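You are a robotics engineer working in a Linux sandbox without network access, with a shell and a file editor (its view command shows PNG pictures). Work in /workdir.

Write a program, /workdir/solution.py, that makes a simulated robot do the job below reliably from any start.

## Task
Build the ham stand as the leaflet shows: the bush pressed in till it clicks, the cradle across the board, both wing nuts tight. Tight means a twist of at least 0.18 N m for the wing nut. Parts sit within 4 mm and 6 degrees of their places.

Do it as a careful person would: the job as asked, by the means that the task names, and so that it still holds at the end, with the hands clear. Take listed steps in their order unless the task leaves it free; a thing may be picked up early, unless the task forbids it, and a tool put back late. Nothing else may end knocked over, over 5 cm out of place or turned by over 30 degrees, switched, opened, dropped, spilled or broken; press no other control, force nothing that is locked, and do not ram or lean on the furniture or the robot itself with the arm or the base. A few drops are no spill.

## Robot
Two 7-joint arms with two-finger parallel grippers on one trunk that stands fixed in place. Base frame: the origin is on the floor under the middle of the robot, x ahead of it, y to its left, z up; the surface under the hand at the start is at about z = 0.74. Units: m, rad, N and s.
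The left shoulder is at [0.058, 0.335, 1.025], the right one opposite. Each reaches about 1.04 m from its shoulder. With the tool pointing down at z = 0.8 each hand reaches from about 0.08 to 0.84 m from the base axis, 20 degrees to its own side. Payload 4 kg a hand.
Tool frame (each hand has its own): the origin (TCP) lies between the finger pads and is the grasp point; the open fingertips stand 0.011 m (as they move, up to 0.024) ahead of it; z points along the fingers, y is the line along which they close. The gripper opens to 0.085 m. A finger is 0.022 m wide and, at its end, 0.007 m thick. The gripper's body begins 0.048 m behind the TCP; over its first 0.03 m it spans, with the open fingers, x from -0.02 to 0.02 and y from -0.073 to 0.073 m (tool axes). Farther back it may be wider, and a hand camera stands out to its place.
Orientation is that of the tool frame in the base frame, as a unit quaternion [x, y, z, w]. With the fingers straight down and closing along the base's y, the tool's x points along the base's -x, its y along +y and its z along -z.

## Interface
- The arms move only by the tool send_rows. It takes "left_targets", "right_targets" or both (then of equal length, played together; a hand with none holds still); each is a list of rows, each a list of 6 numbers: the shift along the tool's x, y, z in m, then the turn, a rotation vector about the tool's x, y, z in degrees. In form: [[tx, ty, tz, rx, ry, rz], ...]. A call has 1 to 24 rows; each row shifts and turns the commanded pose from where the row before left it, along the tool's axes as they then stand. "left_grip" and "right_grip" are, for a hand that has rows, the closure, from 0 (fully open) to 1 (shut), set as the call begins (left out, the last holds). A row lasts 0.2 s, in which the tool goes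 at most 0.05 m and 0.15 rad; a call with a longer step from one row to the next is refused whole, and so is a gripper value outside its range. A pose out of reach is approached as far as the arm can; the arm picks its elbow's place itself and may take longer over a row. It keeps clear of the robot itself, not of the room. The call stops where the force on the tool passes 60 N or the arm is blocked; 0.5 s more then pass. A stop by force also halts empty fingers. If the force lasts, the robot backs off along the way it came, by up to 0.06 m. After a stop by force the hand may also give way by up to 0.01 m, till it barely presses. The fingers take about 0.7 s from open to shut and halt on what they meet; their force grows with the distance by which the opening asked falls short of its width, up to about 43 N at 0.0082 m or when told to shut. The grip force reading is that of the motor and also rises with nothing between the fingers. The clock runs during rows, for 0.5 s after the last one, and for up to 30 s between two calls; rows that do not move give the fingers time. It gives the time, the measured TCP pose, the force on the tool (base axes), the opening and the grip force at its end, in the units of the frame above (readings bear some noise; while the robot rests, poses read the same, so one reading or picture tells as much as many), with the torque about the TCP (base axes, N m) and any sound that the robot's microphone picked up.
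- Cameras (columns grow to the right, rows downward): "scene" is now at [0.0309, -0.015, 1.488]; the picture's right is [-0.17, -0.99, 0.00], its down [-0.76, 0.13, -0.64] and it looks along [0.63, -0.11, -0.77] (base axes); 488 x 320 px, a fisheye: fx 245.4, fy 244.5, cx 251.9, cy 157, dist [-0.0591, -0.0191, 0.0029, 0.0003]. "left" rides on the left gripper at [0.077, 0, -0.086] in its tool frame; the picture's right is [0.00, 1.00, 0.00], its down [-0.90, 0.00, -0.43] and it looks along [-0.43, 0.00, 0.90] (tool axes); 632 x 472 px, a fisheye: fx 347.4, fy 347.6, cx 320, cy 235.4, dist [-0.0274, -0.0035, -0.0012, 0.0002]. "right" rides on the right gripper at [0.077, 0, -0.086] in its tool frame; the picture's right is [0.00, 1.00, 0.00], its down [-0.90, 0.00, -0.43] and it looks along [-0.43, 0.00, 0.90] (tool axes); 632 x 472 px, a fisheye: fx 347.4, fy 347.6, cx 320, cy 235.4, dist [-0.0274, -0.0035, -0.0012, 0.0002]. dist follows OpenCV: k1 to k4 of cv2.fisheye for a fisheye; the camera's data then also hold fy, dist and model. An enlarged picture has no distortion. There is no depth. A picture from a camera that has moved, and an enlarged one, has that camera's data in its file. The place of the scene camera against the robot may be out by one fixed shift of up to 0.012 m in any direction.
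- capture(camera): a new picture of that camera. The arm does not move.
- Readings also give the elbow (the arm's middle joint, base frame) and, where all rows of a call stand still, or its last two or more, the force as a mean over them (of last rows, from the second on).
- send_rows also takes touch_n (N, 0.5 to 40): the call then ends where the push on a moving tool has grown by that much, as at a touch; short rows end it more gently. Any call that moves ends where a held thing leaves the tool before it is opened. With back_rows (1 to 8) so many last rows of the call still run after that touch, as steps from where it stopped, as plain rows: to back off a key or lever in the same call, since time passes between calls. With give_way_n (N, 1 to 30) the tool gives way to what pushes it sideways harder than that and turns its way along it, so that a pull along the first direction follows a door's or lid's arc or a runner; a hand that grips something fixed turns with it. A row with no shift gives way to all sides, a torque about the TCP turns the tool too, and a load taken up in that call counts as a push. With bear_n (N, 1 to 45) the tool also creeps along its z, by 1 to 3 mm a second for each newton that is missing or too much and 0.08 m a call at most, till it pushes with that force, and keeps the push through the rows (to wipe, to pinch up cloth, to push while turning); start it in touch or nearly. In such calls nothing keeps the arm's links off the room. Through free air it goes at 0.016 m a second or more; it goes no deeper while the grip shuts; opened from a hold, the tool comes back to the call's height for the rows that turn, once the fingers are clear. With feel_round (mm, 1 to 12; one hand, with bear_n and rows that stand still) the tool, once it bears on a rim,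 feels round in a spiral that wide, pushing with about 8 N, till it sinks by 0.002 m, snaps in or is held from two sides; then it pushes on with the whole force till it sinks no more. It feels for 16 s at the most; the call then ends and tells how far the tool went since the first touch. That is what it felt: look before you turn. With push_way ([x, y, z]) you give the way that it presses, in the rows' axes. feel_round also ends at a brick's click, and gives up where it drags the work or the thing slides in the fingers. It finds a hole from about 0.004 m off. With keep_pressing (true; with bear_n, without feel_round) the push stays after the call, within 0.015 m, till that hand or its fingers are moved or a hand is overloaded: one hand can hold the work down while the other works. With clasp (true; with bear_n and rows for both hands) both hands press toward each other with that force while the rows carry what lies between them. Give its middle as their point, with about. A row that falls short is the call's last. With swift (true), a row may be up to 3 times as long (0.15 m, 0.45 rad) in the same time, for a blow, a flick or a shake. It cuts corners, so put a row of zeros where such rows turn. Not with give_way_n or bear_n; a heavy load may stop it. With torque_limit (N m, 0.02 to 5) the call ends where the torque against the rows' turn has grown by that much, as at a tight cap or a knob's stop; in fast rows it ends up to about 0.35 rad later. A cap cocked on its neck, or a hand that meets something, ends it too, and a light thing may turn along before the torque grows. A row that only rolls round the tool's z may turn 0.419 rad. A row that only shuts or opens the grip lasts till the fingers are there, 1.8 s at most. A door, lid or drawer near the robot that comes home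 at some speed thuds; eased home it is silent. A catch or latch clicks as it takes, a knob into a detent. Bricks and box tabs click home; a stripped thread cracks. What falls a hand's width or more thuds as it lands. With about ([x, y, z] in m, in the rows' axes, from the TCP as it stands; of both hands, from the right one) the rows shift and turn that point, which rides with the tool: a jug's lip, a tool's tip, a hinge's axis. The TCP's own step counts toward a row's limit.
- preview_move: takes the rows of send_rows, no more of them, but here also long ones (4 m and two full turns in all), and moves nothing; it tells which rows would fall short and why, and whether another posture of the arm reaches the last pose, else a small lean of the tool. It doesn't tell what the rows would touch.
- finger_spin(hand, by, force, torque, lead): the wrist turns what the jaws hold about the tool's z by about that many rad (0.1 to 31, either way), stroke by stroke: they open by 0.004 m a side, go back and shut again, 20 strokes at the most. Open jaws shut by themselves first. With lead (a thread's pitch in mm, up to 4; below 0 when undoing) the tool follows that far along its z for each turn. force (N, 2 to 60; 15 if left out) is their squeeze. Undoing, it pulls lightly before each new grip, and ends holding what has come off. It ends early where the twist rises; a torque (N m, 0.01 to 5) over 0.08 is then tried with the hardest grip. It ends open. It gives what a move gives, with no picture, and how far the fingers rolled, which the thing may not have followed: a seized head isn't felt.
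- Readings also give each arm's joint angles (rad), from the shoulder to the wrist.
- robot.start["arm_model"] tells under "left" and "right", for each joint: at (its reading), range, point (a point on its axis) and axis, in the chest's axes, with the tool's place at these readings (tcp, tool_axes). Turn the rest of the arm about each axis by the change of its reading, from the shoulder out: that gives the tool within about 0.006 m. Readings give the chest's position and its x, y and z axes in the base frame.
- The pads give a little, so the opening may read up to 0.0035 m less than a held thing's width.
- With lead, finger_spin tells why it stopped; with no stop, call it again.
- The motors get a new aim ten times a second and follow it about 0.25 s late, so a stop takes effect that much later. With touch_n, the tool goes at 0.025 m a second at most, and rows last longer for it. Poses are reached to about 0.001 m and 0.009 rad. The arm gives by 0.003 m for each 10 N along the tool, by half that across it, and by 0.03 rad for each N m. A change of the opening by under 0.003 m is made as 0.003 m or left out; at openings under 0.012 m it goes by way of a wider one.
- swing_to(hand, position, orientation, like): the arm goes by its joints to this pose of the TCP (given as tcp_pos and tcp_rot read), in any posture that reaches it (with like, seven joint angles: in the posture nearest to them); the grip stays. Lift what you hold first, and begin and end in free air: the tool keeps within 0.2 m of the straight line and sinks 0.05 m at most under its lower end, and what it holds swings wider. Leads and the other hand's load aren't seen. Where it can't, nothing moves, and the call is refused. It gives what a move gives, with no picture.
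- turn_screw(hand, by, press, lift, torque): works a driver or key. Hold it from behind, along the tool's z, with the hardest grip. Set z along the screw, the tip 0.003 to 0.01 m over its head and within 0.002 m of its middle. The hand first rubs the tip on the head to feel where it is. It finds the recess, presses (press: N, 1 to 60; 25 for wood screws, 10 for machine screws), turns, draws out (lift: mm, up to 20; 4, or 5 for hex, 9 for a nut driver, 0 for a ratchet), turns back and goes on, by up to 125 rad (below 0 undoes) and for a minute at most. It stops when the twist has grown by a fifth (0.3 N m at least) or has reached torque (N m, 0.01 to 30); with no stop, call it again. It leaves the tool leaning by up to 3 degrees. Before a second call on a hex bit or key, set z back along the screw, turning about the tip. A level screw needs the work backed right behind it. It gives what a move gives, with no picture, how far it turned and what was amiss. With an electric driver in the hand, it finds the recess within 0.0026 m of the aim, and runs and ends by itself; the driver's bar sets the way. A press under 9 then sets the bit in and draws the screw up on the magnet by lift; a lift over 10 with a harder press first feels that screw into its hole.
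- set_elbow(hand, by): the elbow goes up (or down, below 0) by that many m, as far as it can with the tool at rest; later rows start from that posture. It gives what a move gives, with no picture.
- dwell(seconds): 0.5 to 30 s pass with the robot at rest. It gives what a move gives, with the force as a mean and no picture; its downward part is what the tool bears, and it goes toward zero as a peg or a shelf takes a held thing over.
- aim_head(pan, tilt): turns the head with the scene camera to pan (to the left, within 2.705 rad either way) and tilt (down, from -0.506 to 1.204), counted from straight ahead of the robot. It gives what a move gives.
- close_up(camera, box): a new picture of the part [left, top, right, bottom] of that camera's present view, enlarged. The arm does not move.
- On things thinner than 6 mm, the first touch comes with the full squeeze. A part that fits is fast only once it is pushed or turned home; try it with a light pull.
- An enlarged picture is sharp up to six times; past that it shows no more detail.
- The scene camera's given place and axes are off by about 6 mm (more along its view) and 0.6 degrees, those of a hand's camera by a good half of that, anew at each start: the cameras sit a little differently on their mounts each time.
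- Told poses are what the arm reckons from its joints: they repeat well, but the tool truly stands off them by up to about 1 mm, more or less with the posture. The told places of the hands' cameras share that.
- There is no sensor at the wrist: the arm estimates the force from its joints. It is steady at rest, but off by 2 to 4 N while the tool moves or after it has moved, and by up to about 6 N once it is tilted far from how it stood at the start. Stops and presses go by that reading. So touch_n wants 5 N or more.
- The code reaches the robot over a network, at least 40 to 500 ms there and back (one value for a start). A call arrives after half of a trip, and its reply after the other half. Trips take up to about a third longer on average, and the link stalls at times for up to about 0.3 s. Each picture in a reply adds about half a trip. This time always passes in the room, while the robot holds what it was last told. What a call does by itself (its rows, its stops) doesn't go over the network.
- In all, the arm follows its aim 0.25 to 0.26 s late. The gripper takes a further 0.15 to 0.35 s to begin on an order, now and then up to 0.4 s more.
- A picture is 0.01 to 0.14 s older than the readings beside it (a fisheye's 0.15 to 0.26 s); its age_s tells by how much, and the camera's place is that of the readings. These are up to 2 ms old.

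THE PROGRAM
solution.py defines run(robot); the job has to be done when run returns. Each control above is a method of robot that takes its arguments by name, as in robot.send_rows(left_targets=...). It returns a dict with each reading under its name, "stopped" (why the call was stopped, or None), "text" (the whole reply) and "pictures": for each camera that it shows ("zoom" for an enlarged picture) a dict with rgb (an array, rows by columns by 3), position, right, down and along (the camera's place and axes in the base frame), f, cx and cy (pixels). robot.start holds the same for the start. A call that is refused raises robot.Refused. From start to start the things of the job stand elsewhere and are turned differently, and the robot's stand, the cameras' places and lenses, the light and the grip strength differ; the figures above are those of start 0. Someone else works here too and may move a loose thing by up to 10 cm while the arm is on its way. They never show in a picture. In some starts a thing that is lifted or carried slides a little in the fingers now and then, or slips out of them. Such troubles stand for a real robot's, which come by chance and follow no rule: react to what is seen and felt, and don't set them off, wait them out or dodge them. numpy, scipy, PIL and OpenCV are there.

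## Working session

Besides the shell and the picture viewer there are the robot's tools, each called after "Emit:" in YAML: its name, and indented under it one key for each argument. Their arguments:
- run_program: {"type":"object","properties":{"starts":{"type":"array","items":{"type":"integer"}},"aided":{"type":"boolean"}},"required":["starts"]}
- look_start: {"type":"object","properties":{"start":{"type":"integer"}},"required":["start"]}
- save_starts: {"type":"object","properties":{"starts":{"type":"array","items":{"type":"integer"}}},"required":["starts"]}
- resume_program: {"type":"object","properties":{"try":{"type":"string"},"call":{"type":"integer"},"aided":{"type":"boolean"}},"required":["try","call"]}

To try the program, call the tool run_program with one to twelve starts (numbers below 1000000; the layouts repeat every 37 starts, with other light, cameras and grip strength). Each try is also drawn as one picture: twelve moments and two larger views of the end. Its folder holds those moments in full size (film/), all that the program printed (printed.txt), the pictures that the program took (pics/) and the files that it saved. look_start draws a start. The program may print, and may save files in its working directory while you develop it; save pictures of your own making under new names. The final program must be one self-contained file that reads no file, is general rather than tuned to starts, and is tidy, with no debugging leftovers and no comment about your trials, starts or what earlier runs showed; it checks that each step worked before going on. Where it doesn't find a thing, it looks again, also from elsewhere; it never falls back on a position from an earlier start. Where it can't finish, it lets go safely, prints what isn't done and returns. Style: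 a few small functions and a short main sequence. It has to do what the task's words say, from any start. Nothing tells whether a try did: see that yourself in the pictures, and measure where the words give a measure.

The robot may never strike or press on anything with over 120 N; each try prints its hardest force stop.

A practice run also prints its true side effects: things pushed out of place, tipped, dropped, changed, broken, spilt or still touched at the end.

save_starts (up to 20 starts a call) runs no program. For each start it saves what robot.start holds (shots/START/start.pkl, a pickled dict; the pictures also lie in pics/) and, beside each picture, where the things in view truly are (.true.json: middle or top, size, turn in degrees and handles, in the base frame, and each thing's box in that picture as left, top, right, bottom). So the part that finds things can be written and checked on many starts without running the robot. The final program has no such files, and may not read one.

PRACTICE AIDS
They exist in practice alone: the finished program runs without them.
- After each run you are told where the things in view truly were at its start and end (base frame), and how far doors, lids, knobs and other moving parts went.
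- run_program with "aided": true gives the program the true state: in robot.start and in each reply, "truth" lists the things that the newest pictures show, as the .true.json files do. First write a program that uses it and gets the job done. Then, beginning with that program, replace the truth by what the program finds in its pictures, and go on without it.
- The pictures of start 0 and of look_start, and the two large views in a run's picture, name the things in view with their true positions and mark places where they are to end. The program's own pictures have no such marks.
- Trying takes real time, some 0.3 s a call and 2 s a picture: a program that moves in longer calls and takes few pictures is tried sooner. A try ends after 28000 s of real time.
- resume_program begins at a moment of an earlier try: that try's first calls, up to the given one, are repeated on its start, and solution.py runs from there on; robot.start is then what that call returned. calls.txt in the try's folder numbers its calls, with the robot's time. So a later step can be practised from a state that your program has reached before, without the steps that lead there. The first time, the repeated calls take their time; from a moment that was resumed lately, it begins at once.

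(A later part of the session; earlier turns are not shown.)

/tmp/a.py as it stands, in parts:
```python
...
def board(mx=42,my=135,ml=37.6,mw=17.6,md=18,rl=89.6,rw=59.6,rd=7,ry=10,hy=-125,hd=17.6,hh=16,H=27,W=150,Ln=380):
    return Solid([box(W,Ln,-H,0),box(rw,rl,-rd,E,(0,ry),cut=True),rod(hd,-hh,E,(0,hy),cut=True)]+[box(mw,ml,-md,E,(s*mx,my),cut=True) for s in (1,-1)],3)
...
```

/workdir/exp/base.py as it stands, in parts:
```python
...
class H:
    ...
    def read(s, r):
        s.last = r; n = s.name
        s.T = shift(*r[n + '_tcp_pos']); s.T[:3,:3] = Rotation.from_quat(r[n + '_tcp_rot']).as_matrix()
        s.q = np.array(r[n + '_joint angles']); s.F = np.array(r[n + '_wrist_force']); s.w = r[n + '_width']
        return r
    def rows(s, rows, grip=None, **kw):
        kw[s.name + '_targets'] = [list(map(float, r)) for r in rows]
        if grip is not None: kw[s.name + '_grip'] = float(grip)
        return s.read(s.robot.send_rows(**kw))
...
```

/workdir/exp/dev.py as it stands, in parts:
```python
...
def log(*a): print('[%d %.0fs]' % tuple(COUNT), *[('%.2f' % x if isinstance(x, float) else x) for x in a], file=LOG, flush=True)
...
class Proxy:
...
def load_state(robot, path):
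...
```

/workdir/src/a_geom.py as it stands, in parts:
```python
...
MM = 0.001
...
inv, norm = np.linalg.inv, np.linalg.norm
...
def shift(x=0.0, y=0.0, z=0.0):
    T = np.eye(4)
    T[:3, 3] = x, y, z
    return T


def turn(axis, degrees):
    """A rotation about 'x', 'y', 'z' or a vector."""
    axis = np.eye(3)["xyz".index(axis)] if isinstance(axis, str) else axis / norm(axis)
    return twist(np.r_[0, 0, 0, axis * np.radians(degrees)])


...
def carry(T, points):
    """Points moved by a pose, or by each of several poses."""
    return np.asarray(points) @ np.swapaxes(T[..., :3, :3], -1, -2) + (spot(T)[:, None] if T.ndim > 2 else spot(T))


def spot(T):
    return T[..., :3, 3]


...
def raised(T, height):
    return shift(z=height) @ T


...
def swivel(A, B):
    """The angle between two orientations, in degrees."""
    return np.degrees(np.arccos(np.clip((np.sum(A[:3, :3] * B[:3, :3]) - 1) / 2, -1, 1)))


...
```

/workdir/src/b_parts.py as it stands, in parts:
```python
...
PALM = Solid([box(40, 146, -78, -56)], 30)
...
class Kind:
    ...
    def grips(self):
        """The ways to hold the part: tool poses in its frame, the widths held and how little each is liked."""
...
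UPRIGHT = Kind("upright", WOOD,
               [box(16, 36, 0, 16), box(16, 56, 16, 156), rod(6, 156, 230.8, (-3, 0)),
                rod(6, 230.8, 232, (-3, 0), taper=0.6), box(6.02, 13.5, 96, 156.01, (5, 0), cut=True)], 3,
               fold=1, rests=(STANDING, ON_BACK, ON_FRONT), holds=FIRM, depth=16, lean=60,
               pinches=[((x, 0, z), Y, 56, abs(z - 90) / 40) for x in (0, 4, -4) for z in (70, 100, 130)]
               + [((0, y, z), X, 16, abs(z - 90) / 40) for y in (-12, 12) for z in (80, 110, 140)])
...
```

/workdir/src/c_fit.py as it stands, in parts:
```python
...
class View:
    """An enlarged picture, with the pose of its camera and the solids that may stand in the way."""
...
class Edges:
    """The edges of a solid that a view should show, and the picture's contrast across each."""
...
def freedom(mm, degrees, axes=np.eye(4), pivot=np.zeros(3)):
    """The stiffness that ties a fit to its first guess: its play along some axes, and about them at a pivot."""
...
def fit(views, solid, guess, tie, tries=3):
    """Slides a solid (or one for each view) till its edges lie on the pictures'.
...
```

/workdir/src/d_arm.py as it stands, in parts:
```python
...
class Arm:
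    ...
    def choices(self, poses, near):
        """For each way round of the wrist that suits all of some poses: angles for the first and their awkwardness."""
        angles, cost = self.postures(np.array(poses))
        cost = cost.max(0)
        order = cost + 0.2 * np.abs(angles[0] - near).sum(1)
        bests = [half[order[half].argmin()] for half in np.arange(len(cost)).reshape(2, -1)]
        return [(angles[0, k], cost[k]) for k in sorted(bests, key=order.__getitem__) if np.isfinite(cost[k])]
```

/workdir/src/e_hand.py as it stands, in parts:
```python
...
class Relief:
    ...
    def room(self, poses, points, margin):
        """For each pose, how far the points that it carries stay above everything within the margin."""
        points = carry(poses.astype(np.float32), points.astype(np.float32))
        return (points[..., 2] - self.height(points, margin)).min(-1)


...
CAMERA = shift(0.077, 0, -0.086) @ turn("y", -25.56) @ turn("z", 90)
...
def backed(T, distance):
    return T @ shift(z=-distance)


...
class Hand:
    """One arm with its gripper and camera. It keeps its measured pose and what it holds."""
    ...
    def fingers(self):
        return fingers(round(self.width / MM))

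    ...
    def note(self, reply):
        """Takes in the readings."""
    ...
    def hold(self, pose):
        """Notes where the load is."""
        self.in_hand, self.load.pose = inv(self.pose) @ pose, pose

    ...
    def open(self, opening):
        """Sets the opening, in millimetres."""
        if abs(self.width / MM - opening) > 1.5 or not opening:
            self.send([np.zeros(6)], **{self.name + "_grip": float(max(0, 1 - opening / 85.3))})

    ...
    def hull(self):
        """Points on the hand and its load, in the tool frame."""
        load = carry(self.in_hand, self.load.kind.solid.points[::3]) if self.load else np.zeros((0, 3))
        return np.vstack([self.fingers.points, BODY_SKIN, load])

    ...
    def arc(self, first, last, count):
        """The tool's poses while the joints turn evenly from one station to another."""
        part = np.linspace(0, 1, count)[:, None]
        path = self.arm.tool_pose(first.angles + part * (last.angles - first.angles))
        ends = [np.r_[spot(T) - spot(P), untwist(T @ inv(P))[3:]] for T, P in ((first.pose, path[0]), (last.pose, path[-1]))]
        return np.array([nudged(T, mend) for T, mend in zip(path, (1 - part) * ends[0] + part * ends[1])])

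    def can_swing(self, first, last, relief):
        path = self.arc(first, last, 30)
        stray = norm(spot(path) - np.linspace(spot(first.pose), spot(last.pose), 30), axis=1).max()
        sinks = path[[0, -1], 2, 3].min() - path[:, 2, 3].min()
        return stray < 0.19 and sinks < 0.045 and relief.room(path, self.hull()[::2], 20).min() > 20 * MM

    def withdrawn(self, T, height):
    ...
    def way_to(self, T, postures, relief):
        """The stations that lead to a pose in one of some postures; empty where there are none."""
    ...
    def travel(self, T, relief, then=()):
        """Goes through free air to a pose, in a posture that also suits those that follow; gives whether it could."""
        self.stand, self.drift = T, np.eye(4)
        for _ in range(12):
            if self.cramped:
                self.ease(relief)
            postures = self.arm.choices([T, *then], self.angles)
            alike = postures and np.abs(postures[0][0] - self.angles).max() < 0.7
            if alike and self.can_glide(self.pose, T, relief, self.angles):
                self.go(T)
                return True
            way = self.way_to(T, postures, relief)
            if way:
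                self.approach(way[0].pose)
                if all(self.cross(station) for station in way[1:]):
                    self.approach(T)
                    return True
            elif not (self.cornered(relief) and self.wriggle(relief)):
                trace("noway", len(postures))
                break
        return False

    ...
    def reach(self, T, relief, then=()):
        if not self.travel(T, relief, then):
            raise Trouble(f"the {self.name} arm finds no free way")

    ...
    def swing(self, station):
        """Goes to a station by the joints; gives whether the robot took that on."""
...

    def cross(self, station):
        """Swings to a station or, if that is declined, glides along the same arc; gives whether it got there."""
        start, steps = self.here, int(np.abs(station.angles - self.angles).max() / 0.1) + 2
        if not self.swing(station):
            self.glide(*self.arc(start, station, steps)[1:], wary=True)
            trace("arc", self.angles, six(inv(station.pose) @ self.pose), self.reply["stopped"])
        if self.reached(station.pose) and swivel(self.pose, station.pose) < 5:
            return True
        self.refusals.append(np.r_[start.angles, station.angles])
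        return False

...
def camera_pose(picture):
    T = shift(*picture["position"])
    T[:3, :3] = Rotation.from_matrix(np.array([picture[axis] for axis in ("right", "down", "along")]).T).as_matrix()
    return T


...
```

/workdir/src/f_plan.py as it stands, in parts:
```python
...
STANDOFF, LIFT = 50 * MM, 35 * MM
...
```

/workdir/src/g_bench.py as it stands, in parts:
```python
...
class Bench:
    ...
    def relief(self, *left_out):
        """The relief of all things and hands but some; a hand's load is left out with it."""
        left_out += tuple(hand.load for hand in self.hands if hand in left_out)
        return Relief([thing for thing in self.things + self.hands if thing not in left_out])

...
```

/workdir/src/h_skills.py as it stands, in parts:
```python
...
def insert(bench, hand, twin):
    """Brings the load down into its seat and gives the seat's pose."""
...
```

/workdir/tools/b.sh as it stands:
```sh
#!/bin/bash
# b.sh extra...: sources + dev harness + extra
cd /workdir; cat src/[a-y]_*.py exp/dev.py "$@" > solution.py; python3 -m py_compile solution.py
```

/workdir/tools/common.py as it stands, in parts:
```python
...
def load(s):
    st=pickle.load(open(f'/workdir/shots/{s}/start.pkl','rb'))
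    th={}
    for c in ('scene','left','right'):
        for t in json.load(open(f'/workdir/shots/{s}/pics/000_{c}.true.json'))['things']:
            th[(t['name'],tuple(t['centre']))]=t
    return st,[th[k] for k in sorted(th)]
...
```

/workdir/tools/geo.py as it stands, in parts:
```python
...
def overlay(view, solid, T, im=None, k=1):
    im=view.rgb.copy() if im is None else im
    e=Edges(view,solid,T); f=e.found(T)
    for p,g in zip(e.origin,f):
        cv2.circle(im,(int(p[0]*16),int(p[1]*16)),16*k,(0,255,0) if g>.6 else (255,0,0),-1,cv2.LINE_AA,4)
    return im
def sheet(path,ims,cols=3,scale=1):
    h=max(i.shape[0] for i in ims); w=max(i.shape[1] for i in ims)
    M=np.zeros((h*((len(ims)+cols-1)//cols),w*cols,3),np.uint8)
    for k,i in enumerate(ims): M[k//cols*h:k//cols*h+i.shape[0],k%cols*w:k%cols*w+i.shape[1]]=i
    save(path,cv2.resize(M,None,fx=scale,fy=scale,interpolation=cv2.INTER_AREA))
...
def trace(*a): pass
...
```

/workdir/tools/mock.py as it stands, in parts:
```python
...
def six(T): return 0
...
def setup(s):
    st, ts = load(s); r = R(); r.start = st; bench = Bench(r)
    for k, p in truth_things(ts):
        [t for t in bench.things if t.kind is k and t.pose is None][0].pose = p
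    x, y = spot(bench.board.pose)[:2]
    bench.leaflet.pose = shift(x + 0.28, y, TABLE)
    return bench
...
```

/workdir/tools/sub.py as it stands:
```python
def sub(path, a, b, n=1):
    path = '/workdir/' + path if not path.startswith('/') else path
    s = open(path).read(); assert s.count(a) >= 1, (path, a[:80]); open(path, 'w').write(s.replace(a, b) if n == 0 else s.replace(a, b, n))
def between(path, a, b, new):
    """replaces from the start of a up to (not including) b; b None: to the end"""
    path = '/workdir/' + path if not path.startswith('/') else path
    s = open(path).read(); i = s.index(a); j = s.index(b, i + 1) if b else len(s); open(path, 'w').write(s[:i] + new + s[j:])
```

View /workdir/view/a.png

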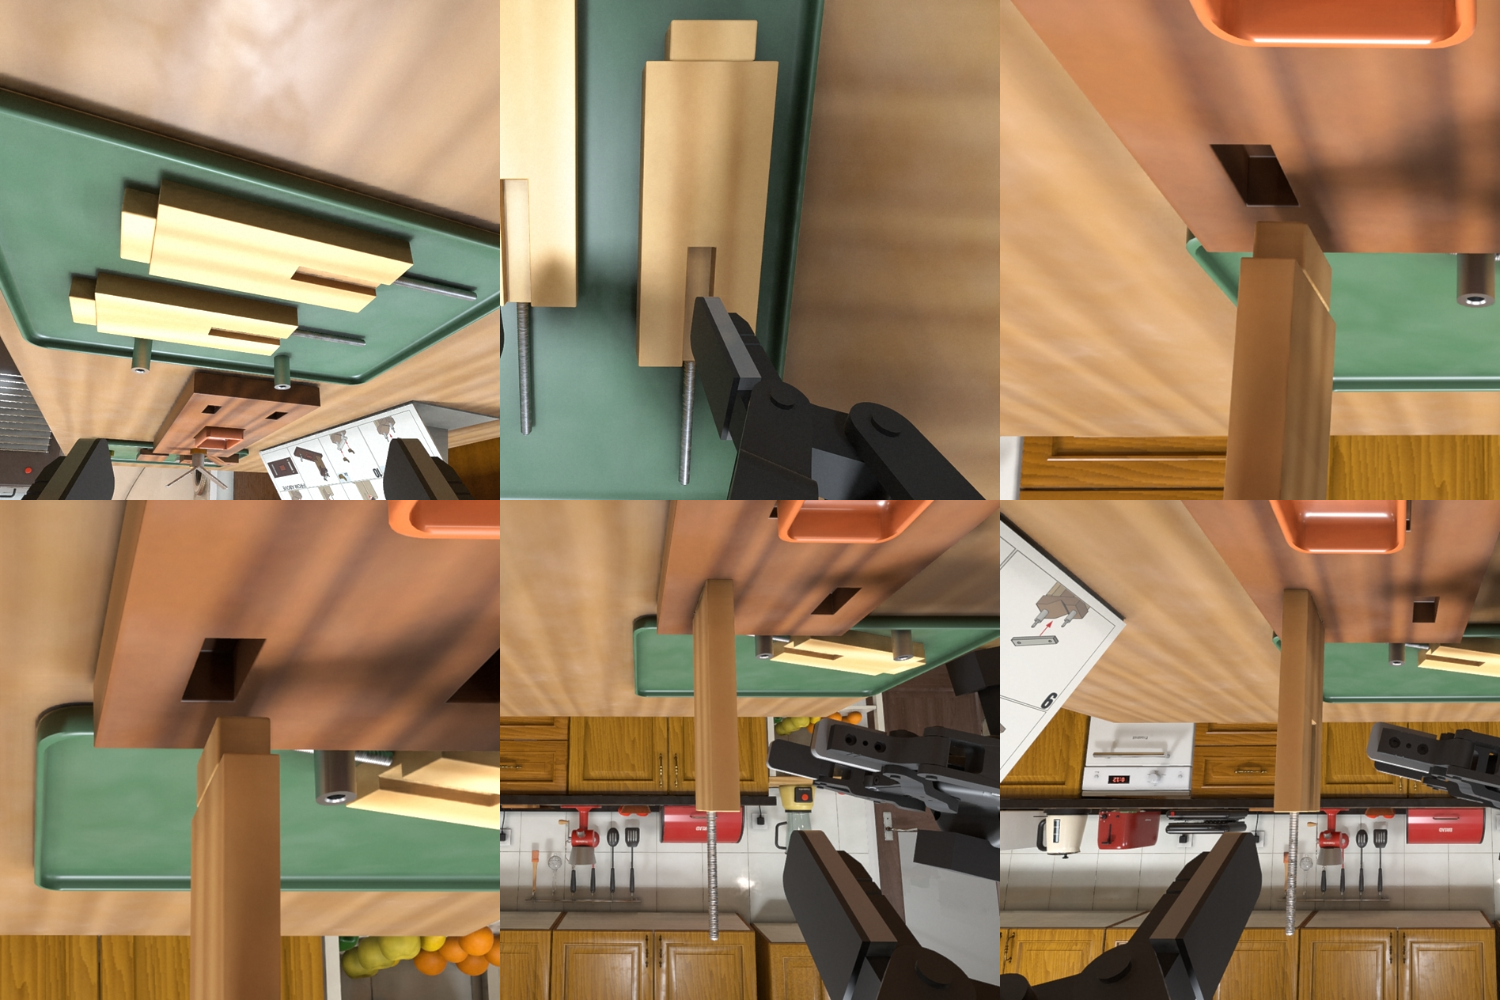

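Emit:
save_starts:
  starts: [26,27,28]

```text
shots/26: start.pkl, pics/000_scene.true.json, pics/000_right.true.json, pics/000_left.true.json
shots/27: start.pkl, pics/000_scene.true.json, pics/000_right.true.json, pics/000_left.true.json
shots/28: start.pkl, pics/000_scene.true.json, pics/000_right.true.json, pics/000_left.true.json
```

```bash
cd /workdir; cat > exp/now.py <<'E'
def run(robot):
    r = robot.dwell(seconds=0.5)
    p = robot.capture(camera='scene')
    r['truth'] = p.get('truth')
    pickle.dump(r, open('now.pkl', 'wb'))
    for t in p.get('truth') or []: log(t['name'], t['centre'], t['yaw'])
E
tools/b.sh exp/now.py
```

```text
(no output)
```

Emit:
resume_program:
  try: "054_start27"
  call: 327
  aided: true

```text
start 27: the program ran to its end; ended at 604 s after 2 calls; force stops 0; side effects: ham cheek0 is still touched; picture: runs/056_start27/film.png
truly, at the start (base frame, m): ham stand board middle [0.675, -0.03, 0.753], turned -90.0 degrees; upright middle [0.604, 0.373, 0.752], turned -89.0 degrees; spacer sleeve middle [0.541, 0.224, 0.759], turned -89.0 degrees; upright middle [0.605, 0.287, 0.752], turned -89.0 degrees; spacer sleeve middle [0.671, 0.226, 0.759], turned -89.0 degrees; brace panel middle [0.608, -0.307, 0.758], turned 158.0 degrees; hoof saddle middle [0.729, -0.294, 0.757], turned -91.0 degrees; clamp bar middle [0.726, -0.361, 0.756], turned -91.0 degrees; hip cradle middle [0.714, -0.368, 0.771], turned 85.0 degrees; drip dish middle [0.606, -0.415, 0.754], turned -1.0 degrees; wing nut middle [0.451, -0.486, 0.747], turned 135.0 degrees; wing nut middle [0.524, -0.357, 0.754], turned -91.0 degrees; swivel bush middle [0.522, -0.425, 0.755], turned -91.0 degrees; green parts tray middle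 [0.61, 0.309, 0.746], turned -89.0 degrees; green spares tray middle [0.642, -0.358, 0.751], turned -91.0 degrees
truly, at the end (base frame, m): ham stand board middle [0.675, -0.03, 0.753], turned -90.0 degrees; upright middle [0.635, 0.375, 0.787], turned -89.0 degrees; spacer sleeve middle [0.541, 0.224, 0.759], turned -89.0 degrees; upright middle [0.605, 0.287, 0.752], turned -89.0 degrees; spacer sleeve middle [0.671, 0.226, 0.759], turned -89.0 degrees; brace panel middle [0.608, -0.307, 0.758], turned -123.0 degrees; hoof saddle middle [0.729, -0.294, 0.757], turned -91.0 degrees; clamp bar middle [0.726, -0.361, 0.756], turned -91.0 degrees; hip cradle middle [0.675, -0.155, 0.797], turned 90.0 degrees; drip dish middle [0.676, -0.022, 0.771], turned 90.0 degrees; wing nut middle [0.451, -0.486, 0.747], turned 135.0 degrees; wing nut middle [0.524, -0.357, 0.754], turned -91.0 degrees; swivel bush middle [0.675, -0.155, 0.765], turned -97.0 degrees; green parts tray middle [0.61, 0.309, 0.746], turned -89.0 degrees; green spares tray middle [0.642, -0.358, 0.751], turned -91.0 degrees
```

```bash
cd /workdir; cat > /tmp/mk27.py <<'E'
import sys; sys.argv=['x']
exec(open('tools/mock.py').read().split("if __name__")[0])
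b=setup(27); now=pickle.load(open('runs/056_start27/now.pkl','rb')); st=b.robot.start
for h in b.hands: h.note(now)
for t in b.things: print(t.kind.name, None if t.pose is None else spot(t.pose))
far=max(b.parts[3:5],key=lambda p:p.pose[1,3])
if far is not b.parts[3]: b.parts[3].pose,b.parts[4].pose=b.parts[4].pose,b.parts[3].pose
for p in b.parts[:3]: p.pose=b.board.pose@p.seat; p.seated=p.fast=True
h=b.hands[0]; u=b.parts[3]
u.pose=shift(0.031,0.002,0.035)@u.pose
G=inv(u.pose)@h.pose; g=UPRIGHT.grips[0]; d=[norm(spot(x)-spot(G))/MM+swivel(x,G) for x in g]; k=np.argmin(d); print(k,d[k],six(G),h.angles,now['left_elbow'])
h.load=u; h.hold(u.pose); h.origin=u.pose
hs = [dict(mount=CAMERA, stand=h.pose, drift=np.eye(4), pose=h.pose, angles=h.angles, width=h.width, load=3 if h.load else None, in_hand=h.in_hand) for h in b.hands]
pickle.dump(dict(start=st,count=[327,602],hands=hs,things=[(t.pose,t.seated,t.fast) for t in b.things]),open('runs/056_start27/state_327.pkl','wb'))
pose=b.board.pose@u.seat; T=pose@inv(h.in_hand); rel=b.relief(h); Tr=raised(T,UPRIGHT.rise)
way=h.way_to(Tr,h.arm.choices([Tr,T,backed(T,STANDOFF)],h.angles),rel)
for s in way: print(s.angles,spot(s.pose),s.pose[:3,2])
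for a,c in zip(way,way[1:]):
    path=h.arc(a,c,16); print('leg')
    for P in path:
        pts=carry(P,h.hull()); lo=pts[pts[:,2].argmin()]
        print(spot(P),P[:3,2],'low',lo,'room %.0f'%(rel.room(P[None],h.hull(),20)[0]/MM))
E
python3 /tmp/mk27.py
```

```text
board [ 0.675 -0.03   0.767]
tray [0.61  0.309 0.74 ]
tray [ 0.642 -0.358  0.74 ]
leaflet [ 0.955 -0.03   0.74 ]
holder None
dish [ 0.606 -0.415  0.744]
bush [ 0.522 -0.425  0.744]
cradle [ 0.711 -0.405  0.771]
upright [0.488 0.371 0.752]
upright [0.489 0.285 0.752]
brace [ 0.579 -0.307  0.758]
saddle [ 0.729 -0.294  0.744]
sleeve [0.541 0.224 0.744]
sleeve [0.671 0.226 0.744]
bar [ 0.726 -0.361  0.752]
wing nut [ 0.444 -0.493  0.747]
wing nut [ 0.524 -0.357  0.744]
battens None
battens None
222 1.5741043368599763 0 [ 0.281  1.164  0.944  1.021 -0.756  1.545 -2.66 ] [0.4359, 0.2299, 1.186]
[ 0.281  1.164  0.944  1.021 -0.756  1.545 -2.66 ] [0.622 0.374 0.803] [-0.258 -0.006 -0.966]
[-0.261  0.094  0.     2.009 -1.5    0.45  -2.   ] [0.623 0.34  1.135] [ 0.847 -0.224 -0.483]
[ 0.209  0.94  -0.549  1.989 -0.629 -1.315 -2.604] [0.701 0.104 0.92 ] [ 0.966 -0.002 -0.258]
leg
[0.622 0.374 0.803] [-0.258 -0.006 -0.966] low [0.519 0.386 0.779] room 27
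[0.636 0.366 0.816] [-0.159 -0.107 -0.981] low [0.536 0.374 0.781] room 26
[0.65  0.358 0.833] [-0.055 -0.196 -0.979] low [0.554 0.36  0.787] room 32
[0.664 0.352 0.853] [ 0.051 -0.271 -0.961] low [0.572 0.347 0.798] room 43
[0.676 0.346 0.877] [ 0.157 -0.331 -0.931] low [0.591 0.334 0.814] room 54
[0.686 0.342 0.903] [ 0.259 -0.376 -0.89 ] low [0.609 0.324 0.833] room 73
[0.694 0.339 0.932] [ 0.355 -0.406 -0.842] low [0.624 0.314 0.855] room 95
[0.699 0.337 0.961] [ 0.444 -0.422 -0.79 ] low [0.637 0.307 0.879] room 119
[0.701 0.336 0.99 ] [ 0.524 -0.426 -0.737] low [0.647 0.302 0.904] room 144
[0.699 0.336 1.018] [ 0.596 -0.419 -0.685] low [0.654 0.298 0.93 ] room 170
[0.694 0.337 1.045] [ 0.658 -0.402 -0.637] low [0.657 0.295 0.954] room 194
[0.686 0.337 1.07 ] [ 0.711 -0.378 -0.593] low [0.655 0.294 0.977] room 217
[0.674 0.338 1.091] [ 0.756 -0.347 -0.555] low [0.65  0.294 0.997] room 237
[0.66  0.339 1.11 ] [ 0.793 -0.31  -0.524] low [0.642 0.294 1.015] room 255
[0.642 0.339 1.125] [ 0.823 -0.269 -0.5  ] low [0.63  0.296 1.028] room 268
[0.623 0.34  1.135] [ 0.847 -0.224 -0.483] low [0.607 0.303 1.037] room 277
leg
[0.623 0.34  1.135] [ 0.847 -0.224 -0.483] low [0.607 0.303 1.037] room 277
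[0.63  0.339 1.095] [ 0.812 -0.174 -0.556] low [0.616 0.303 0.995] room 235
[0.637 0.337 1.058] [ 0.781 -0.121 -0.613] low [0.617 0.308 0.958] room 198
[0.643 0.335 1.027] [ 0.754 -0.067 -0.653] low [0.619 0.312 0.926] room 166
[0.649 0.331 1.   ] [ 0.736 -0.014 -0.676] low [0.622 0.315 0.898] room 138
[0.656 0.326 0.978] [ 0.728  0.035 -0.685] low [0.628 0.317 0.875] room 116
[0.663 0.318 0.96 ] [ 0.729  0.078 -0.68 ] low [0.636 0.316 0.857] room 97
[0.672 0.307 0.945] [ 0.741  0.112 -0.662] low [0.646 0.311 0.842] room 82
[0.68  0.292 0.934] [ 0.761  0.135 -0.634] low [0.658 0.302 0.83 ] room 70
[0.689 0.274 0.926] [ 0.788  0.147 -0.597] low [0.675 0.262 0.821] room 61
[0.697 0.252 0.92 ] [ 0.82   0.147 -0.553] low [0.688 0.244 0.814] room 40
[0.703 0.226 0.916] [ 0.854  0.135 -0.502] low [0.7   0.221 0.81 ] room 36
[0.707 0.198 0.915] [ 0.888  0.112 -0.447] low [0.71  0.193 0.808] room 38
[0.708 0.168 0.915] [ 0.919  0.08  -0.387] low [0.717 0.157 0.809] room 42
[0.706 0.136 0.917] [ 0.945  0.041 -0.324] low [0.722 0.123 0.812] room 45
[0.701 0.104 0.92 ] [ 0.966 -0.002 -0.258] low [0.723 0.087 0.817] room 50
```

```bash
cd /workdir; cat > exp/push27.py <<'E'
def run(robot):
    global print
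    robot = Proxy(robot)
    try:
        bench = load_state(robot, '/workdir/runs/056_start27/state_327.pkl'); bench.stocked = True
        hand = bench.hands[0]; u = hand.load
        send = Hand.send
        def spy_send(self, rows, **o):
            for i in range(0, len(rows), 5):
                send(self, rows[i:i + 5], **o)
                p = robot.capture(camera='scene')
                log('  ', self.angles, spot(self.pose), 'elbow', self.reply['left_elbow'], self.force, [(t['name'][:7], np.round(t['centre'], 3).tolist(), t['yaw']) for t in p['truth'] if t['name'] in ('upright', 'green parts tray', 'ham stand board')])
        Hand.send = spy_send
        T = bench.board.pose @ u.seat @ inv(hand.in_hand)
        hand.reach(raised(T, u.kind.rise), bench.relief(hand), [T, backed(T, STANDOFF)])
        log('DONE', hand.angles, spot(hand.pose))
    except Exception:
        log(traceback.format_exc())
E
tools/b.sh exp/push27.py
```

```text
(no output)
```

Emit:
resume_program:
  try: "054_start27"
  call: 327
  aided: true

```text
start 27: the program ran to its end; ended at 619 s after 14 calls; force stops 0; side effects: ham cheek0 is still touched; picture: runs/057_start27/film.png
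truly, at the start (base frame, m): ham stand board middle [0.675, -0.03, 0.753], turned -90.0 degrees; upright middle [0.604, 0.373, 0.752], turned -89.0 degrees; spacer sleeve middle [0.541, 0.224, 0.759], turned -89.0 degrees; upright middle [0.605, 0.287, 0.752], turned -89.0 degrees; spacer sleeve middle [0.671, 0.226, 0.759], turned -89.0 degrees; brace panel middle [0.608, -0.307, 0.758], turned 158.0 degrees; hoof saddle middle [0.729, -0.294, 0.757], turned -91.0 degrees; clamp bar middle [0.726, -0.361, 0.756], turned -91.0 degrees; hip cradle middle [0.714, -0.368, 0.771], turned 85.0 degrees; drip dish middle [0.606, -0.415, 0.754], turned -1.0 degrees; wing nut middle [0.451, -0.486, 0.747], turned 135.0 degrees; wing nut middle [0.524, -0.357, 0.754], turned -91.0 degrees; swivel bush middle [0.522, -0.425, 0.755], turned -91.0 degrees; green parts tray middle [0.61, 0.309, 0.746], turned -89.0 degrees; green spares tray middle [0.642, -0.358, 0.751], turned -91.0 degrees
truly, at the end (base frame, m): ham stand board middle [0.675, -0.03, 0.753], turned -90.0 degrees; upright middle [0.716, 0.104, 0.902], turned -90.0 degrees; spacer sleeve middle [0.541, 0.224, 0.759], turned -89.0 degrees; upright middle [0.605, 0.287, 0.752], turned -89.0 degrees; spacer sleeve middle [0.671, 0.226, 0.759], turned -89.0 degrees; brace panel middle [0.608, -0.307, 0.758], turned -123.0 degrees; hoof saddle middle [0.729, -0.294, 0.757], turned -91.0 degrees; clamp bar middle [0.726, -0.361, 0.756], turned -91.0 degrees; hip cradle middle [0.675, -0.155, 0.797], turned 90.0 degrees; drip dish middle [0.676, -0.022, 0.771], turned 90.0 degrees; wing nut middle [0.451, -0.486, 0.747], turned 135.0 degrees; wing nut middle [0.524, -0.357, 0.754], turned -91.0 degrees; swivel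 bush middle [0.675, -0.155, 0.765], turned -97.0 degrees; green parts tray middle [0.61, 0.309, 0.746], turned -89.0 degrees; ham stand leaflet middle [0.959, -0.073, 0.873], turned -98.0 degrees; green spares tray middle [0.642, -0.358, 0.751], turned -91.0 degrees
```

```bash
cd /workdir; cat runs/057_start27/log.txt | cut -c1-330
```

```text
[328 604s] swing left [ 0.28  1.16  0.94  1.02 -0.76  1.54 -2.66] [-0.26  0.09  0.    2.01 -1.5   0.45 -2.  ]
[329 609s] swing left [-0.19  0.09  0.07  2.01 -1.49  0.46 -2.01] [ 0.21  0.94 -0.55  1.99 -0.63 -1.31 -2.6 ]
[329 609s] REFUSED swing_to it found no way there; nothing moved
[332 611s]    [-0.12  0.23 -0.02  2.   -1.37  0.16 -2.09] [0.64 0.34 1.04] elbow [0.1561, 0.347, 1.4343] [1.1 1.9 0.6] [('ham sta', [0.675, -0.03, 0.753], -90.0), ('upright', [0.658, 0.341, 1.046], -79.0), ('upright', [0.605, 0.287, 0.752], -89.0), ('green p', [0.61, 0.309, 0.746], -89.0)]
[334 613s]    [-0.13  0.5  -0.36  1.99 -1.15 -0.4  -2.2 ] [0.67 0.31 0.95] elbow [0.257, 0.361, 1.3951] [1.4 0.9 0.7] [('ham sta', [0.675, -0.03, 0.753], -90.0), ('upright', [0.688, 0.315, 0.953], -78.0), ('upright', [0.605, 0.287, 0.752], -89.0), ('green p', [0.61, 0.309, 0.746], -89.0)]
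[336 615s]    [ 0.07  0.73 -0.41  1.99 -0.86 -0.85 -2.42] [0.7  0.23 0.92] elbow [0.3371, 0.3161, 1.341] [0.4 1.5 0.1] [('ham sta', [0.675, -0.03, 0.753], -90.0), ('upright', [0.721, 0.233, 0.925], -83.0), ('upright', [0.605, 0.287, 0.752], -89.0), ('green p', [0.61, 0.309, 0.746], -89.0)]
[338 617s]    [ 0.27  0.93 -0.45  1.98 -0.62 -1.27 -2.68] [0.7  0.1  0.92] elbow [0.384, 0.2469, 1.2799] [ 1.4  1.3 -0.2] [('ham sta', [0.675, -0.03, 0.753], -90.0), ('upright', [0.717, 0.106, 0.933], -90.0), ('upright', [0.605, 0.287, 0.752], -89.0), ('green p', [0.61, 0.309, 0.746], -89.0)]
[338 617s] arc [ 0.27  0.93 -0.45  1.98 -0.62 -1.27 -2.68] [-1.2   0.77  0.93  0.09 -0.39 -0.23] None
[340 619s]    [ 0.28  1.   -0.43  1.97 -0.6  -1.31 -2.7 ] [0.7  0.1  0.89] elbow [0.4, 0.237, 1.255] [ 0.7  0.5 -0.9] [('ham sta', [0.675, -0.03, 0.753], -90.0), ('upright', [0.716, 0.104, 0.902], -90.0), ('upright', [0.605, 0.287, 0.752], -89.0), ('green p', [0.61, 0.309, 0.746], -89.0)]
[340 619s] DONE [ 0.28  1.   -0.43  1.97 -0.6  -1.31 -2.7 ] [0.7  0.1  0.89]
```

```bash
cd /workdir; cat > exp/now.py <<'E'
def run(robot):
    r = robot.dwell(seconds=0.5)
    p = robot.capture(camera='scene')
    r['truth'] = p.get('truth')
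    pickle.dump(r, open('now.pkl', 'wb'))
    log(robot.start['text'][:1500])
    for t in p.get('truth') or []:
        if t['name'] in ('upright', 'green parts tray', 'ham stand board'): log(t['name'], t['centre'], t['yaw'])
E
tools/b.sh exp/now.py
```

```text
(no output)
```

Emit:
resume_program:
  try: "054_start27"
  call: 331
  aided: true

```text
start 27: the program ran to its end; ended at 611 s after 2 calls; force stops 0; side effects: ham cheek0 is still touched; picture: runs/058_start27/film.png
truly, at the start (base frame, m): ham stand board middle [0.675, -0.03, 0.753], turned -90.0 degrees; upright middle [0.604, 0.373, 0.752], turned -89.0 degrees; spacer sleeve middle [0.541, 0.224, 0.759], turned -89.0 degrees; upright middle [0.605, 0.287, 0.752], turned -89.0 degrees; spacer sleeve middle [0.671, 0.226, 0.759], turned -89.0 degrees; brace panel middle [0.608, -0.307, 0.758], turned 158.0 degrees; hoof saddle middle [0.729, -0.294, 0.757], turned -91.0 degrees; clamp bar middle [0.726, -0.361, 0.756], turned -91.0 degrees; hip cradle middle [0.714, -0.368, 0.771], turned 85.0 degrees; drip dish middle [0.606, -0.415, 0.754], turned -1.0 degrees; wing nut middle [0.451, -0.486, 0.747], turned 135.0 degrees; wing nut middle [0.524, -0.357, 0.754], turned -91.0 degrees; swivel bush middle [0.522, -0.425, 0.755], turned -91.0 degrees; green parts tray middle [0.61, 0.309, 0.746], turned -89.0 degrees; green spares tray middle [0.642, -0.358, 0.751], turned -91.0 degrees
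truly, at the end (base frame, m): ham stand board middle [0.675, -0.03, 0.753], turned -90.0 degrees; upright middle [0.573, 0.613, 1.16], turned -43.0 degrees; spacer sleeve middle [0.541, 0.224, 0.759], turned -89.0 degrees; upright middle [0.605, 0.287, 0.752], turned -89.0 degrees; spacer sleeve middle [0.671, 0.226, 0.759], turned -89.0 degrees; brace panel middle [0.608, -0.307, 0.758], turned -123.0 degrees; hoof saddle middle [0.729, -0.294, 0.757], turned -91.0 degrees; clamp bar middle [0.726, -0.361, 0.756], turned -91.0 degrees; hip cradle middle [0.675, -0.155, 0.797], turned 90.0 degrees; drip dish middle [0.676, -0.022, 0.771], turned 90.0 degrees; wing nut middle [0.451, -0.486, 0.747], turned 135.0 degrees; wing nut middle [0.524, -0.357, 0.754], turned -91.0 degrees; swivel bush middle [0.675, -0.155, 0.765], turned -97.0 degrees; green spares tray middle [0.642, -0.358, 0.751], turned -91.0 degrees
```

```bash
cd /workdir; cat runs/058_start27/log.txt | cut -c1-330
```

```text
[0 0s] clock: 609.4
left_tcp_pos: [0.5622, 0.5984, 1.1516]
left_tcp_rot: [-0.36, 0.766, 0.169, 0.505]
left_wrist_force: [1.8, 1.7, -0.2]
left_moment: [-0.17, 0.49, 0.09]
left_width: 0.0561
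left_finger_force: 40.4
left_joint angles: [0.984, 0.307, 1.548, 2.039, -1.792, -0.04, -1.829]
left_elbow: [0.1439, 0.2249, 1.424]
right_tcp_pos: [0.4199, -0.4301, 1.0852]
right_tcp_rot: [1.0, 0.001, -0.001, 0.001]
right_wrist_force: [-0.1, 0.7, -0.3]
right_moment: [0.07, -0.01, 0.02]
right_width: 0.0323
right_finger_force: 0.1
right_joint angles: [-0.248, 0.15, 0.03, 1.567, -0.003, 1.426, 0.281]
right_elbow: [0.1199, -0.351, 1.4409]
left joints allow a turn about the tool's z of: [6.283, -2.443]
chest position: [0.0001, 0.0, 1.0248]
chest axes: [[1.0, 0.0, -0.0001], [0.0, 1.0, 0.0001], [0.0001, -0.0001, 1.0]]
head pan, tilt: [-0.012, 0.702]
[0 0s] ham stand board [0.675, -0.03, 0.753] -90.00
[0 0s] upright [0.573, 0.613, 1.16] -43.00
[0 0s] upright [0.605, 0.287, 0.752] -89.00
```

Emit:
resume_program:
  try: "054_start27"
  call: 333
  aided: true

```text
start 27: the program ran to its end; ended at 616 s after 2 calls; force stops 0; side effects: ham cheek0 is still touched; picture: runs/059_start27/film.png
truly, at the start (base frame, m): ham stand board middle [0.675, -0.03, 0.753], turned -90.0 degrees; upright middle [0.604, 0.373, 0.752], turned -89.0 degrees; spacer sleeve middle [0.541, 0.224, 0.759], turned -89.0 degrees; upright middle [0.605, 0.287, 0.752], turned -89.0 degrees; spacer sleeve middle [0.671, 0.226, 0.759], turned -89.0 degrees; brace panel middle [0.608, -0.307, 0.758], turned 158.0 degrees; hoof saddle middle [0.729, -0.294, 0.757], turned -91.0 degrees; clamp bar middle [0.726, -0.361, 0.756], turned -91.0 degrees; hip cradle middle [0.714, -0.368, 0.771], turned 85.0 degrees; drip dish middle [0.606, -0.415, 0.754], turned -1.0 degrees; wing nut middle [0.451, -0.486, 0.747], turned 135.0 degrees; wing nut middle [0.524, -0.357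, 0.754], turned -91.0 degrees; swivel bush middle [0.522, -0.425, 0.755], turned -91.0 degrees; green parts tray middle [0.61, 0.309, 0.746], turned -89.0 degrees; green spares tray middle [0.642, -0.358, 0.751], turned -91.0 degrees
truly, at the end (base frame, m): ham stand board middle [0.675, -0.03, 0.753], turned -90.0 degrees; upright middle [0.708, 0.243, 0.848], turned -89.0 degrees; spacer sleeve middle [0.541, 0.224, 0.759], turned -89.0 degrees; upright middle [0.606, 0.281, 0.752], turned -96.0 degrees; spacer sleeve middle [0.671, 0.226, 0.759], turned -89.0 degrees; brace panel middle [0.608, -0.307, 0.758], turned -123.0 degrees; hoof saddle middle [0.729, -0.294, 0.757], turned -91.0 degrees; clamp bar middle [0.726, -0.361, 0.756], turned -91.0 degrees; hip cradle middle [0.675, -0.155, 0.797], turned 90.0 degrees; drip dish middle [0.676, -0.022, 0.771], turned 90.0 degrees; wing nut middle [0.451, -0.486, 0.747], turned 135.0 degrees; wing nut middle [0.524, -0.357, 0.754], turned -91.0 degrees; swivel bush middle [0.675, -0.155, 0.765], turned -97.0 degrees; green parts tray middle [0.61, 0.309, 0.746], turned -89.0 degrees; ham stand leaflet middle [0.959, -0.073, 0.873], turned -98.0 degrees; green spares tray middle [0.642, -0.358, 0.751], turned -91.0 degrees
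```

Emit:
resume_program:
  try: "054_start27"
  call: 336
  aided: true

```text
start 27: the program ran to its end; ended at 619 s after 2 calls; force stops 0; side effects: ham cheek0 is still touched; picture: runs/060_start27/film.png
truly, at the start (base frame, m): ham stand board middle [0.675, -0.03, 0.753], turned -90.0 degrees; upright middle [0.604, 0.373, 0.752], turned -89.0 degrees; spacer sleeve middle [0.541, 0.224, 0.759], turned -89.0 degrees; upright middle [0.605, 0.287, 0.752], turned -89.0 degrees; spacer sleeve middle [0.671, 0.226, 0.759], turned -89.0 degrees; brace panel middle [0.608, -0.307, 0.758], turned 158.0 degrees; hoof saddle middle [0.729, -0.294, 0.757], turned -91.0 degrees; clamp bar middle [0.726, -0.361, 0.756], turned -91.0 degrees; hip cradle middle [0.714, -0.368, 0.771], turned 85.0 degrees; drip dish middle [0.606, -0.415, 0.754], turned -1.0 degrees; wing nut middle [0.451, -0.486, 0.747], turned 135.0 degrees; wing nut middle [0.524, -0.357, 0.754], turned -91.0 degrees; swivel bush middle [0.522, -0.425, 0.755], turned -91.0 degrees; green parts tray middle [0.61, 0.309, 0.746], turned -89.0 degrees; green spares tray middle [0.642, -0.358, 0.751], turned -91.0 degrees
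truly, at the end (base frame, m): ham stand board middle [0.676, -0.057, 0.753], turned -91.0 degrees; upright middle [0.722, 0.105, 0.892], turned -92.0 degrees; spacer sleeve middle [0.508, 0.18, 0.759], turned 62.0 degrees; upright middle [0.585, 0.201, 0.752], turned -109.0 degrees; spacer sleeve middle [0.638, 0.19, 0.757], turned -161.0 degrees; brace panel middle [0.608, -0.308, 0.758], turned -129.0 degrees; hoof saddle middle [0.729, -0.295, 0.757], turned -91.0 degrees; clamp bar middle [0.726, -0.361, 0.756], turned -91.0 degrees; hip cradle middle [0.674, -0.182, 0.797], turned 88.0 degrees; drip dish middle [0.677, -0.048, 0.771], turned 89.0 degrees; wing nut middle [0.451, -0.486, 0.747], turned 135.0 degrees; wing nut middle [0.524, -0.358, 0.754], turned -91.0 degrees; swivel bush middle [0.674, -0.182, 0.765], turned -98.0 degrees; green parts tray middle [0.607, 0.27, 0.746], turned -90.0 degrees; ham stand leaflet middle [0.959, -0.073, 0.873], turned -98.0 degrees; green spares tray middle [0.642, -0.359, 0.751], turned -91.0 degrees
```

```bash
cd /workdir; for r in 059 060; do grep -v "^right\|chest\|head" runs/${r}_start27/log.txt | cut -c1-330; done
```

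```text
[0 0s] clock: 615.0
left_tcp_pos: [0.6892, 0.2434, 0.8446]
left_tcp_rot: [0.136, 0.834, 0.259, 0.468]
left_wrist_force: [-0.6, 5.8, 14.4]
left_moment: [0.86, 0.88, -0.06]
left_width: 0.0561
left_finger_force: 40.7
left_joint angles: [1.26, 1.611, 1.487, 2.016, -2.412, 0.555, -1.6]
left_elbow: [0.1989, -0.0671, 1.001]
left joints allow a turn about the tool's z of: [5.411, -2.269]
[0 0s] ham stand board [0.675, -0.03, 0.753] -90.00
[0 0s] upright [0.708, 0.243, 0.848] -89.00
[0 0s] upright [0.606, 0.281, 0.752] -96.00
[0 0s] green parts tray [0.61, 0.309, 0.746] -89.00
[0 0s] clock: 617.7
left_tcp_pos: [0.7, 0.1031, 0.8907]
left_tcp_rot: [0.002, 0.792, 0.0, 0.611]
left_wrist_force: [1.2, 1.0, -0.2]
left_moment: [0.06, 0.62, 0.02]
left_width: 0.0563
left_finger_force: 39.9
left_joint angles: [1.388, 1.63, 1.478, 2.011, -2.887, 0.654, -1.813]
left_elbow: [0.1479, -0.0811, 0.994]
left joints allow a turn about the tool's z of: [1.571, -1.571]
[0 0s] ham stand board [0.676, -0.057, 0.753] -91.00
[0 0s] upright [0.722, 0.105, 0.892] -92.00
[0 0s] upright [0.585, 0.201, 0.752] -109.00
[0 0s] green parts tray [0.607, 0.27, 0.746] -90.00
```

```bash
cd /workdir; cp -r src src_bak54; python3 - <<'E'
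import sys; sys.path.insert(0,'tools')
from sub import sub
p='src/e_hand.py'
sub(p,'''        return stray < 0.19 and sinks < 0.045 and relief.room(path, self.hull()[::2], 20).min() > 20 * MM
''','''        return stray < 0.19 and sinks < 0.045 and self.room_along(path, relief) > 20 * MM

    def room_along(self, path, relief):
        return relief.room(path, self.hull()[::2], 20).min()
''')
sub(p,"if all(self.cross(station) for station in way[1:]):","if all(self.cross(station, relief) for station in way[1:]):")
sub(p,'''    def cross(self, station):
        """Swings to a station or, if that is declined, glides along the same arc; gives whether it got there."""
        start, steps = self.here, int(np.abs(station.angles - self.angles).max() / 0.1) + 2
        if not self.swing(station):
''','''    def cross(self, station, relief):
        """Swings to a station or, if that is declined, glides along the same arc; gives whether it got there.

        The arm may stand in another posture than was planned, so the arc is checked once more from where it is.
        """
        start, steps = self.here, int(np.abs(station.angles - self.angles).max() / 0.1) + 2
        if self.room_along(self.arc(start, station, 30), relief) < 15 * MM:
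            trace("recheck", self.name, self.angles, station.angles)
            return False
        if not self.swing(station):
''')
E
cat > /tmp/u331.py <<'E'
exec(open('tools/geo.py').read())
import json
def pic(run,n):
    f='/workdir/runs/%s/pics/%03d_zoom'%(run,n); j=json.load(open(f+'.json')); j['rgb']=cv2.imread(f+'.png')[...,::-1].copy(); return j
j=pic('054_start27',331); C=camera_pose(j); H=C@inv(CAMERA); print(six(H))
v=View(j,C,[(fingers(56),H),(PALM,H)])
guess=shift(0.675+0.042,-0.03+0.135,0.767-0.016+0.036)@turn('z',180)
ims=[]
for mm,deg,tries in (((1,.3,1),(.4,1.2,.4),3),((4,.3,4),(.4,8,.4),6),((6,3,6),(1,8,1),12)):
    r=fit([v],UPRIGHT.solid,guess,freedom(np.hypot(mm,.3),deg,H,spot(H)-spot(guess)),tries); print(r[1:],six(inv(guess)@r.pose), len(Edges(v,UPRIGHT.solid,r.pose).points), Edges(v,UPRIGHT.solid,r.pose).framed); ims.append(overlay(v,UPRIGHT.solid,r.pose,k=2))
sheet('view/a.png',ims,3,0.8)
E
python3 /tmp/u331.py
```

```text
[ 701.45  102.22  887.4  -126.84    0.04 -127.42]
(np.float32(0.4227191), np.float32(3.226112)) [ 0.07  1.67  0.17 -0.29  0.17 -0.46] 156 164
(np.float32(0.38881552), np.float32(-1.8678074)) [-2.49  2.19  2.76  0.28  2.77 -0.31] 156 164
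(np.float32(0.5175214), np.float32(15.747861)) [-0.14  1.58  6.74 -0.4   0.59 -0.02] 144 152
```

View /workdir/view/a.png

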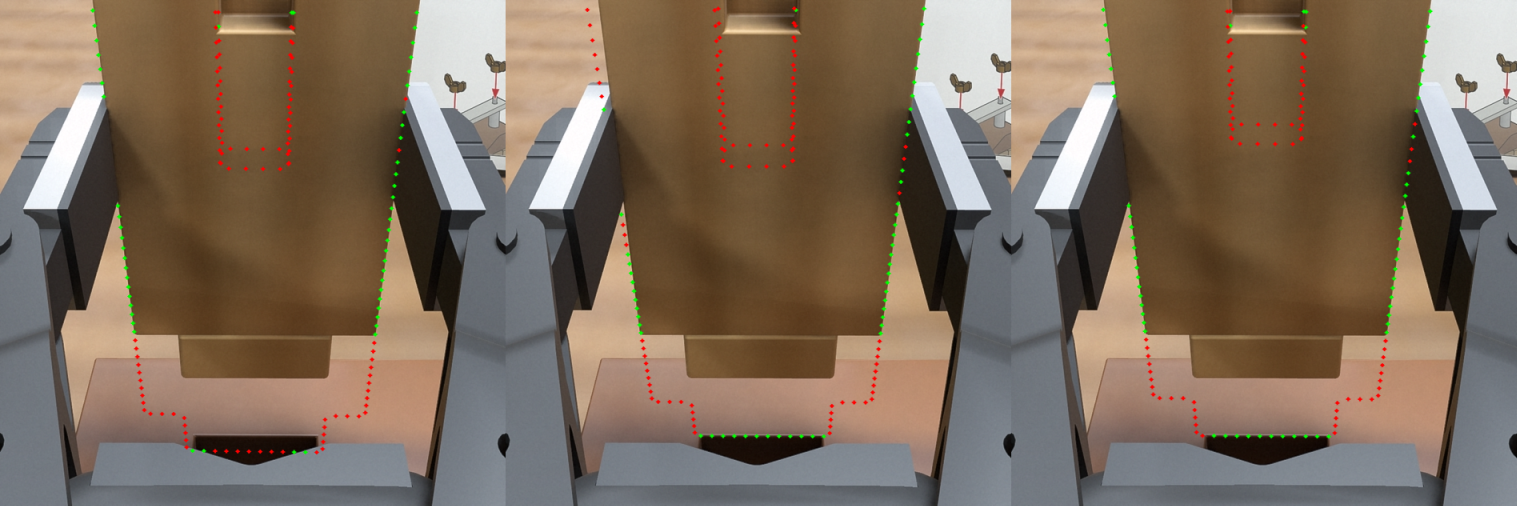

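```bash
cd /workdir; (OMP_NUM_THREADS=1 python3 tools/fuzz.py 200 3 > /tmp/fz0.txt 2>&1 &) ; OMP_NUM_THREADS=1 python3 tools/fuzz.py 1209 3; sleep 20; cat /tmp/fz0.txt; python3 tools/final.py; cp solution.py final_061.py
```

```text
seed 1209 layout 13 board [0.617 0.054] clock 1049 cpu 62 moves 18  
seed 1210 layout 14 board [ 0.618 -0.04 ] clock 922 cpu 40 moves 15  
seed 1211 layout 15 board [0.724 0.143] clock 983 cpu 49 moves 16  
      plan brace left 58 1222 True 20.2 15.0 90.0
         SHORT right [ 0.22  0.77 -0.64  1.73  3.1   0.41 -2.64]
seed 200 layout 18 board [0.681 0.08 ] clock 944 cpu 60 moves 16  
      plan upright left 56 224 True 4.7 0.0 90.0
         SHORT left [ 0.33  0.75  0.    2.17  2.81  1.36 -3.07]
         SHORT left [ 0.33  0.83  0.    2.16  2.81  1.43 -3.09]
         SHORT left [ 0.33  0.91  0.    2.15  2.81  1.5  -3.12]
         SHORT left [ 0.33  0.99  0.    2.14  2.81  1.55 -3.14]
      plan upright left 56 220 False 12.3 15.0 75.0
         wriggle left [ 0.057  1.326 -0.39   2.172  2.985  1.962 -2.82 ] [0.657 0.215 0.851] [-1.554 -1.243 -1.079]
seed 201 layout 19 board [0.745 0.122] clock 941 cpu 36 moves 15  
seed 202 layout 20 board [ 0.619 -0.033] clock 885 cpu 40 moves 14  
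2000 lines; too long: []
```

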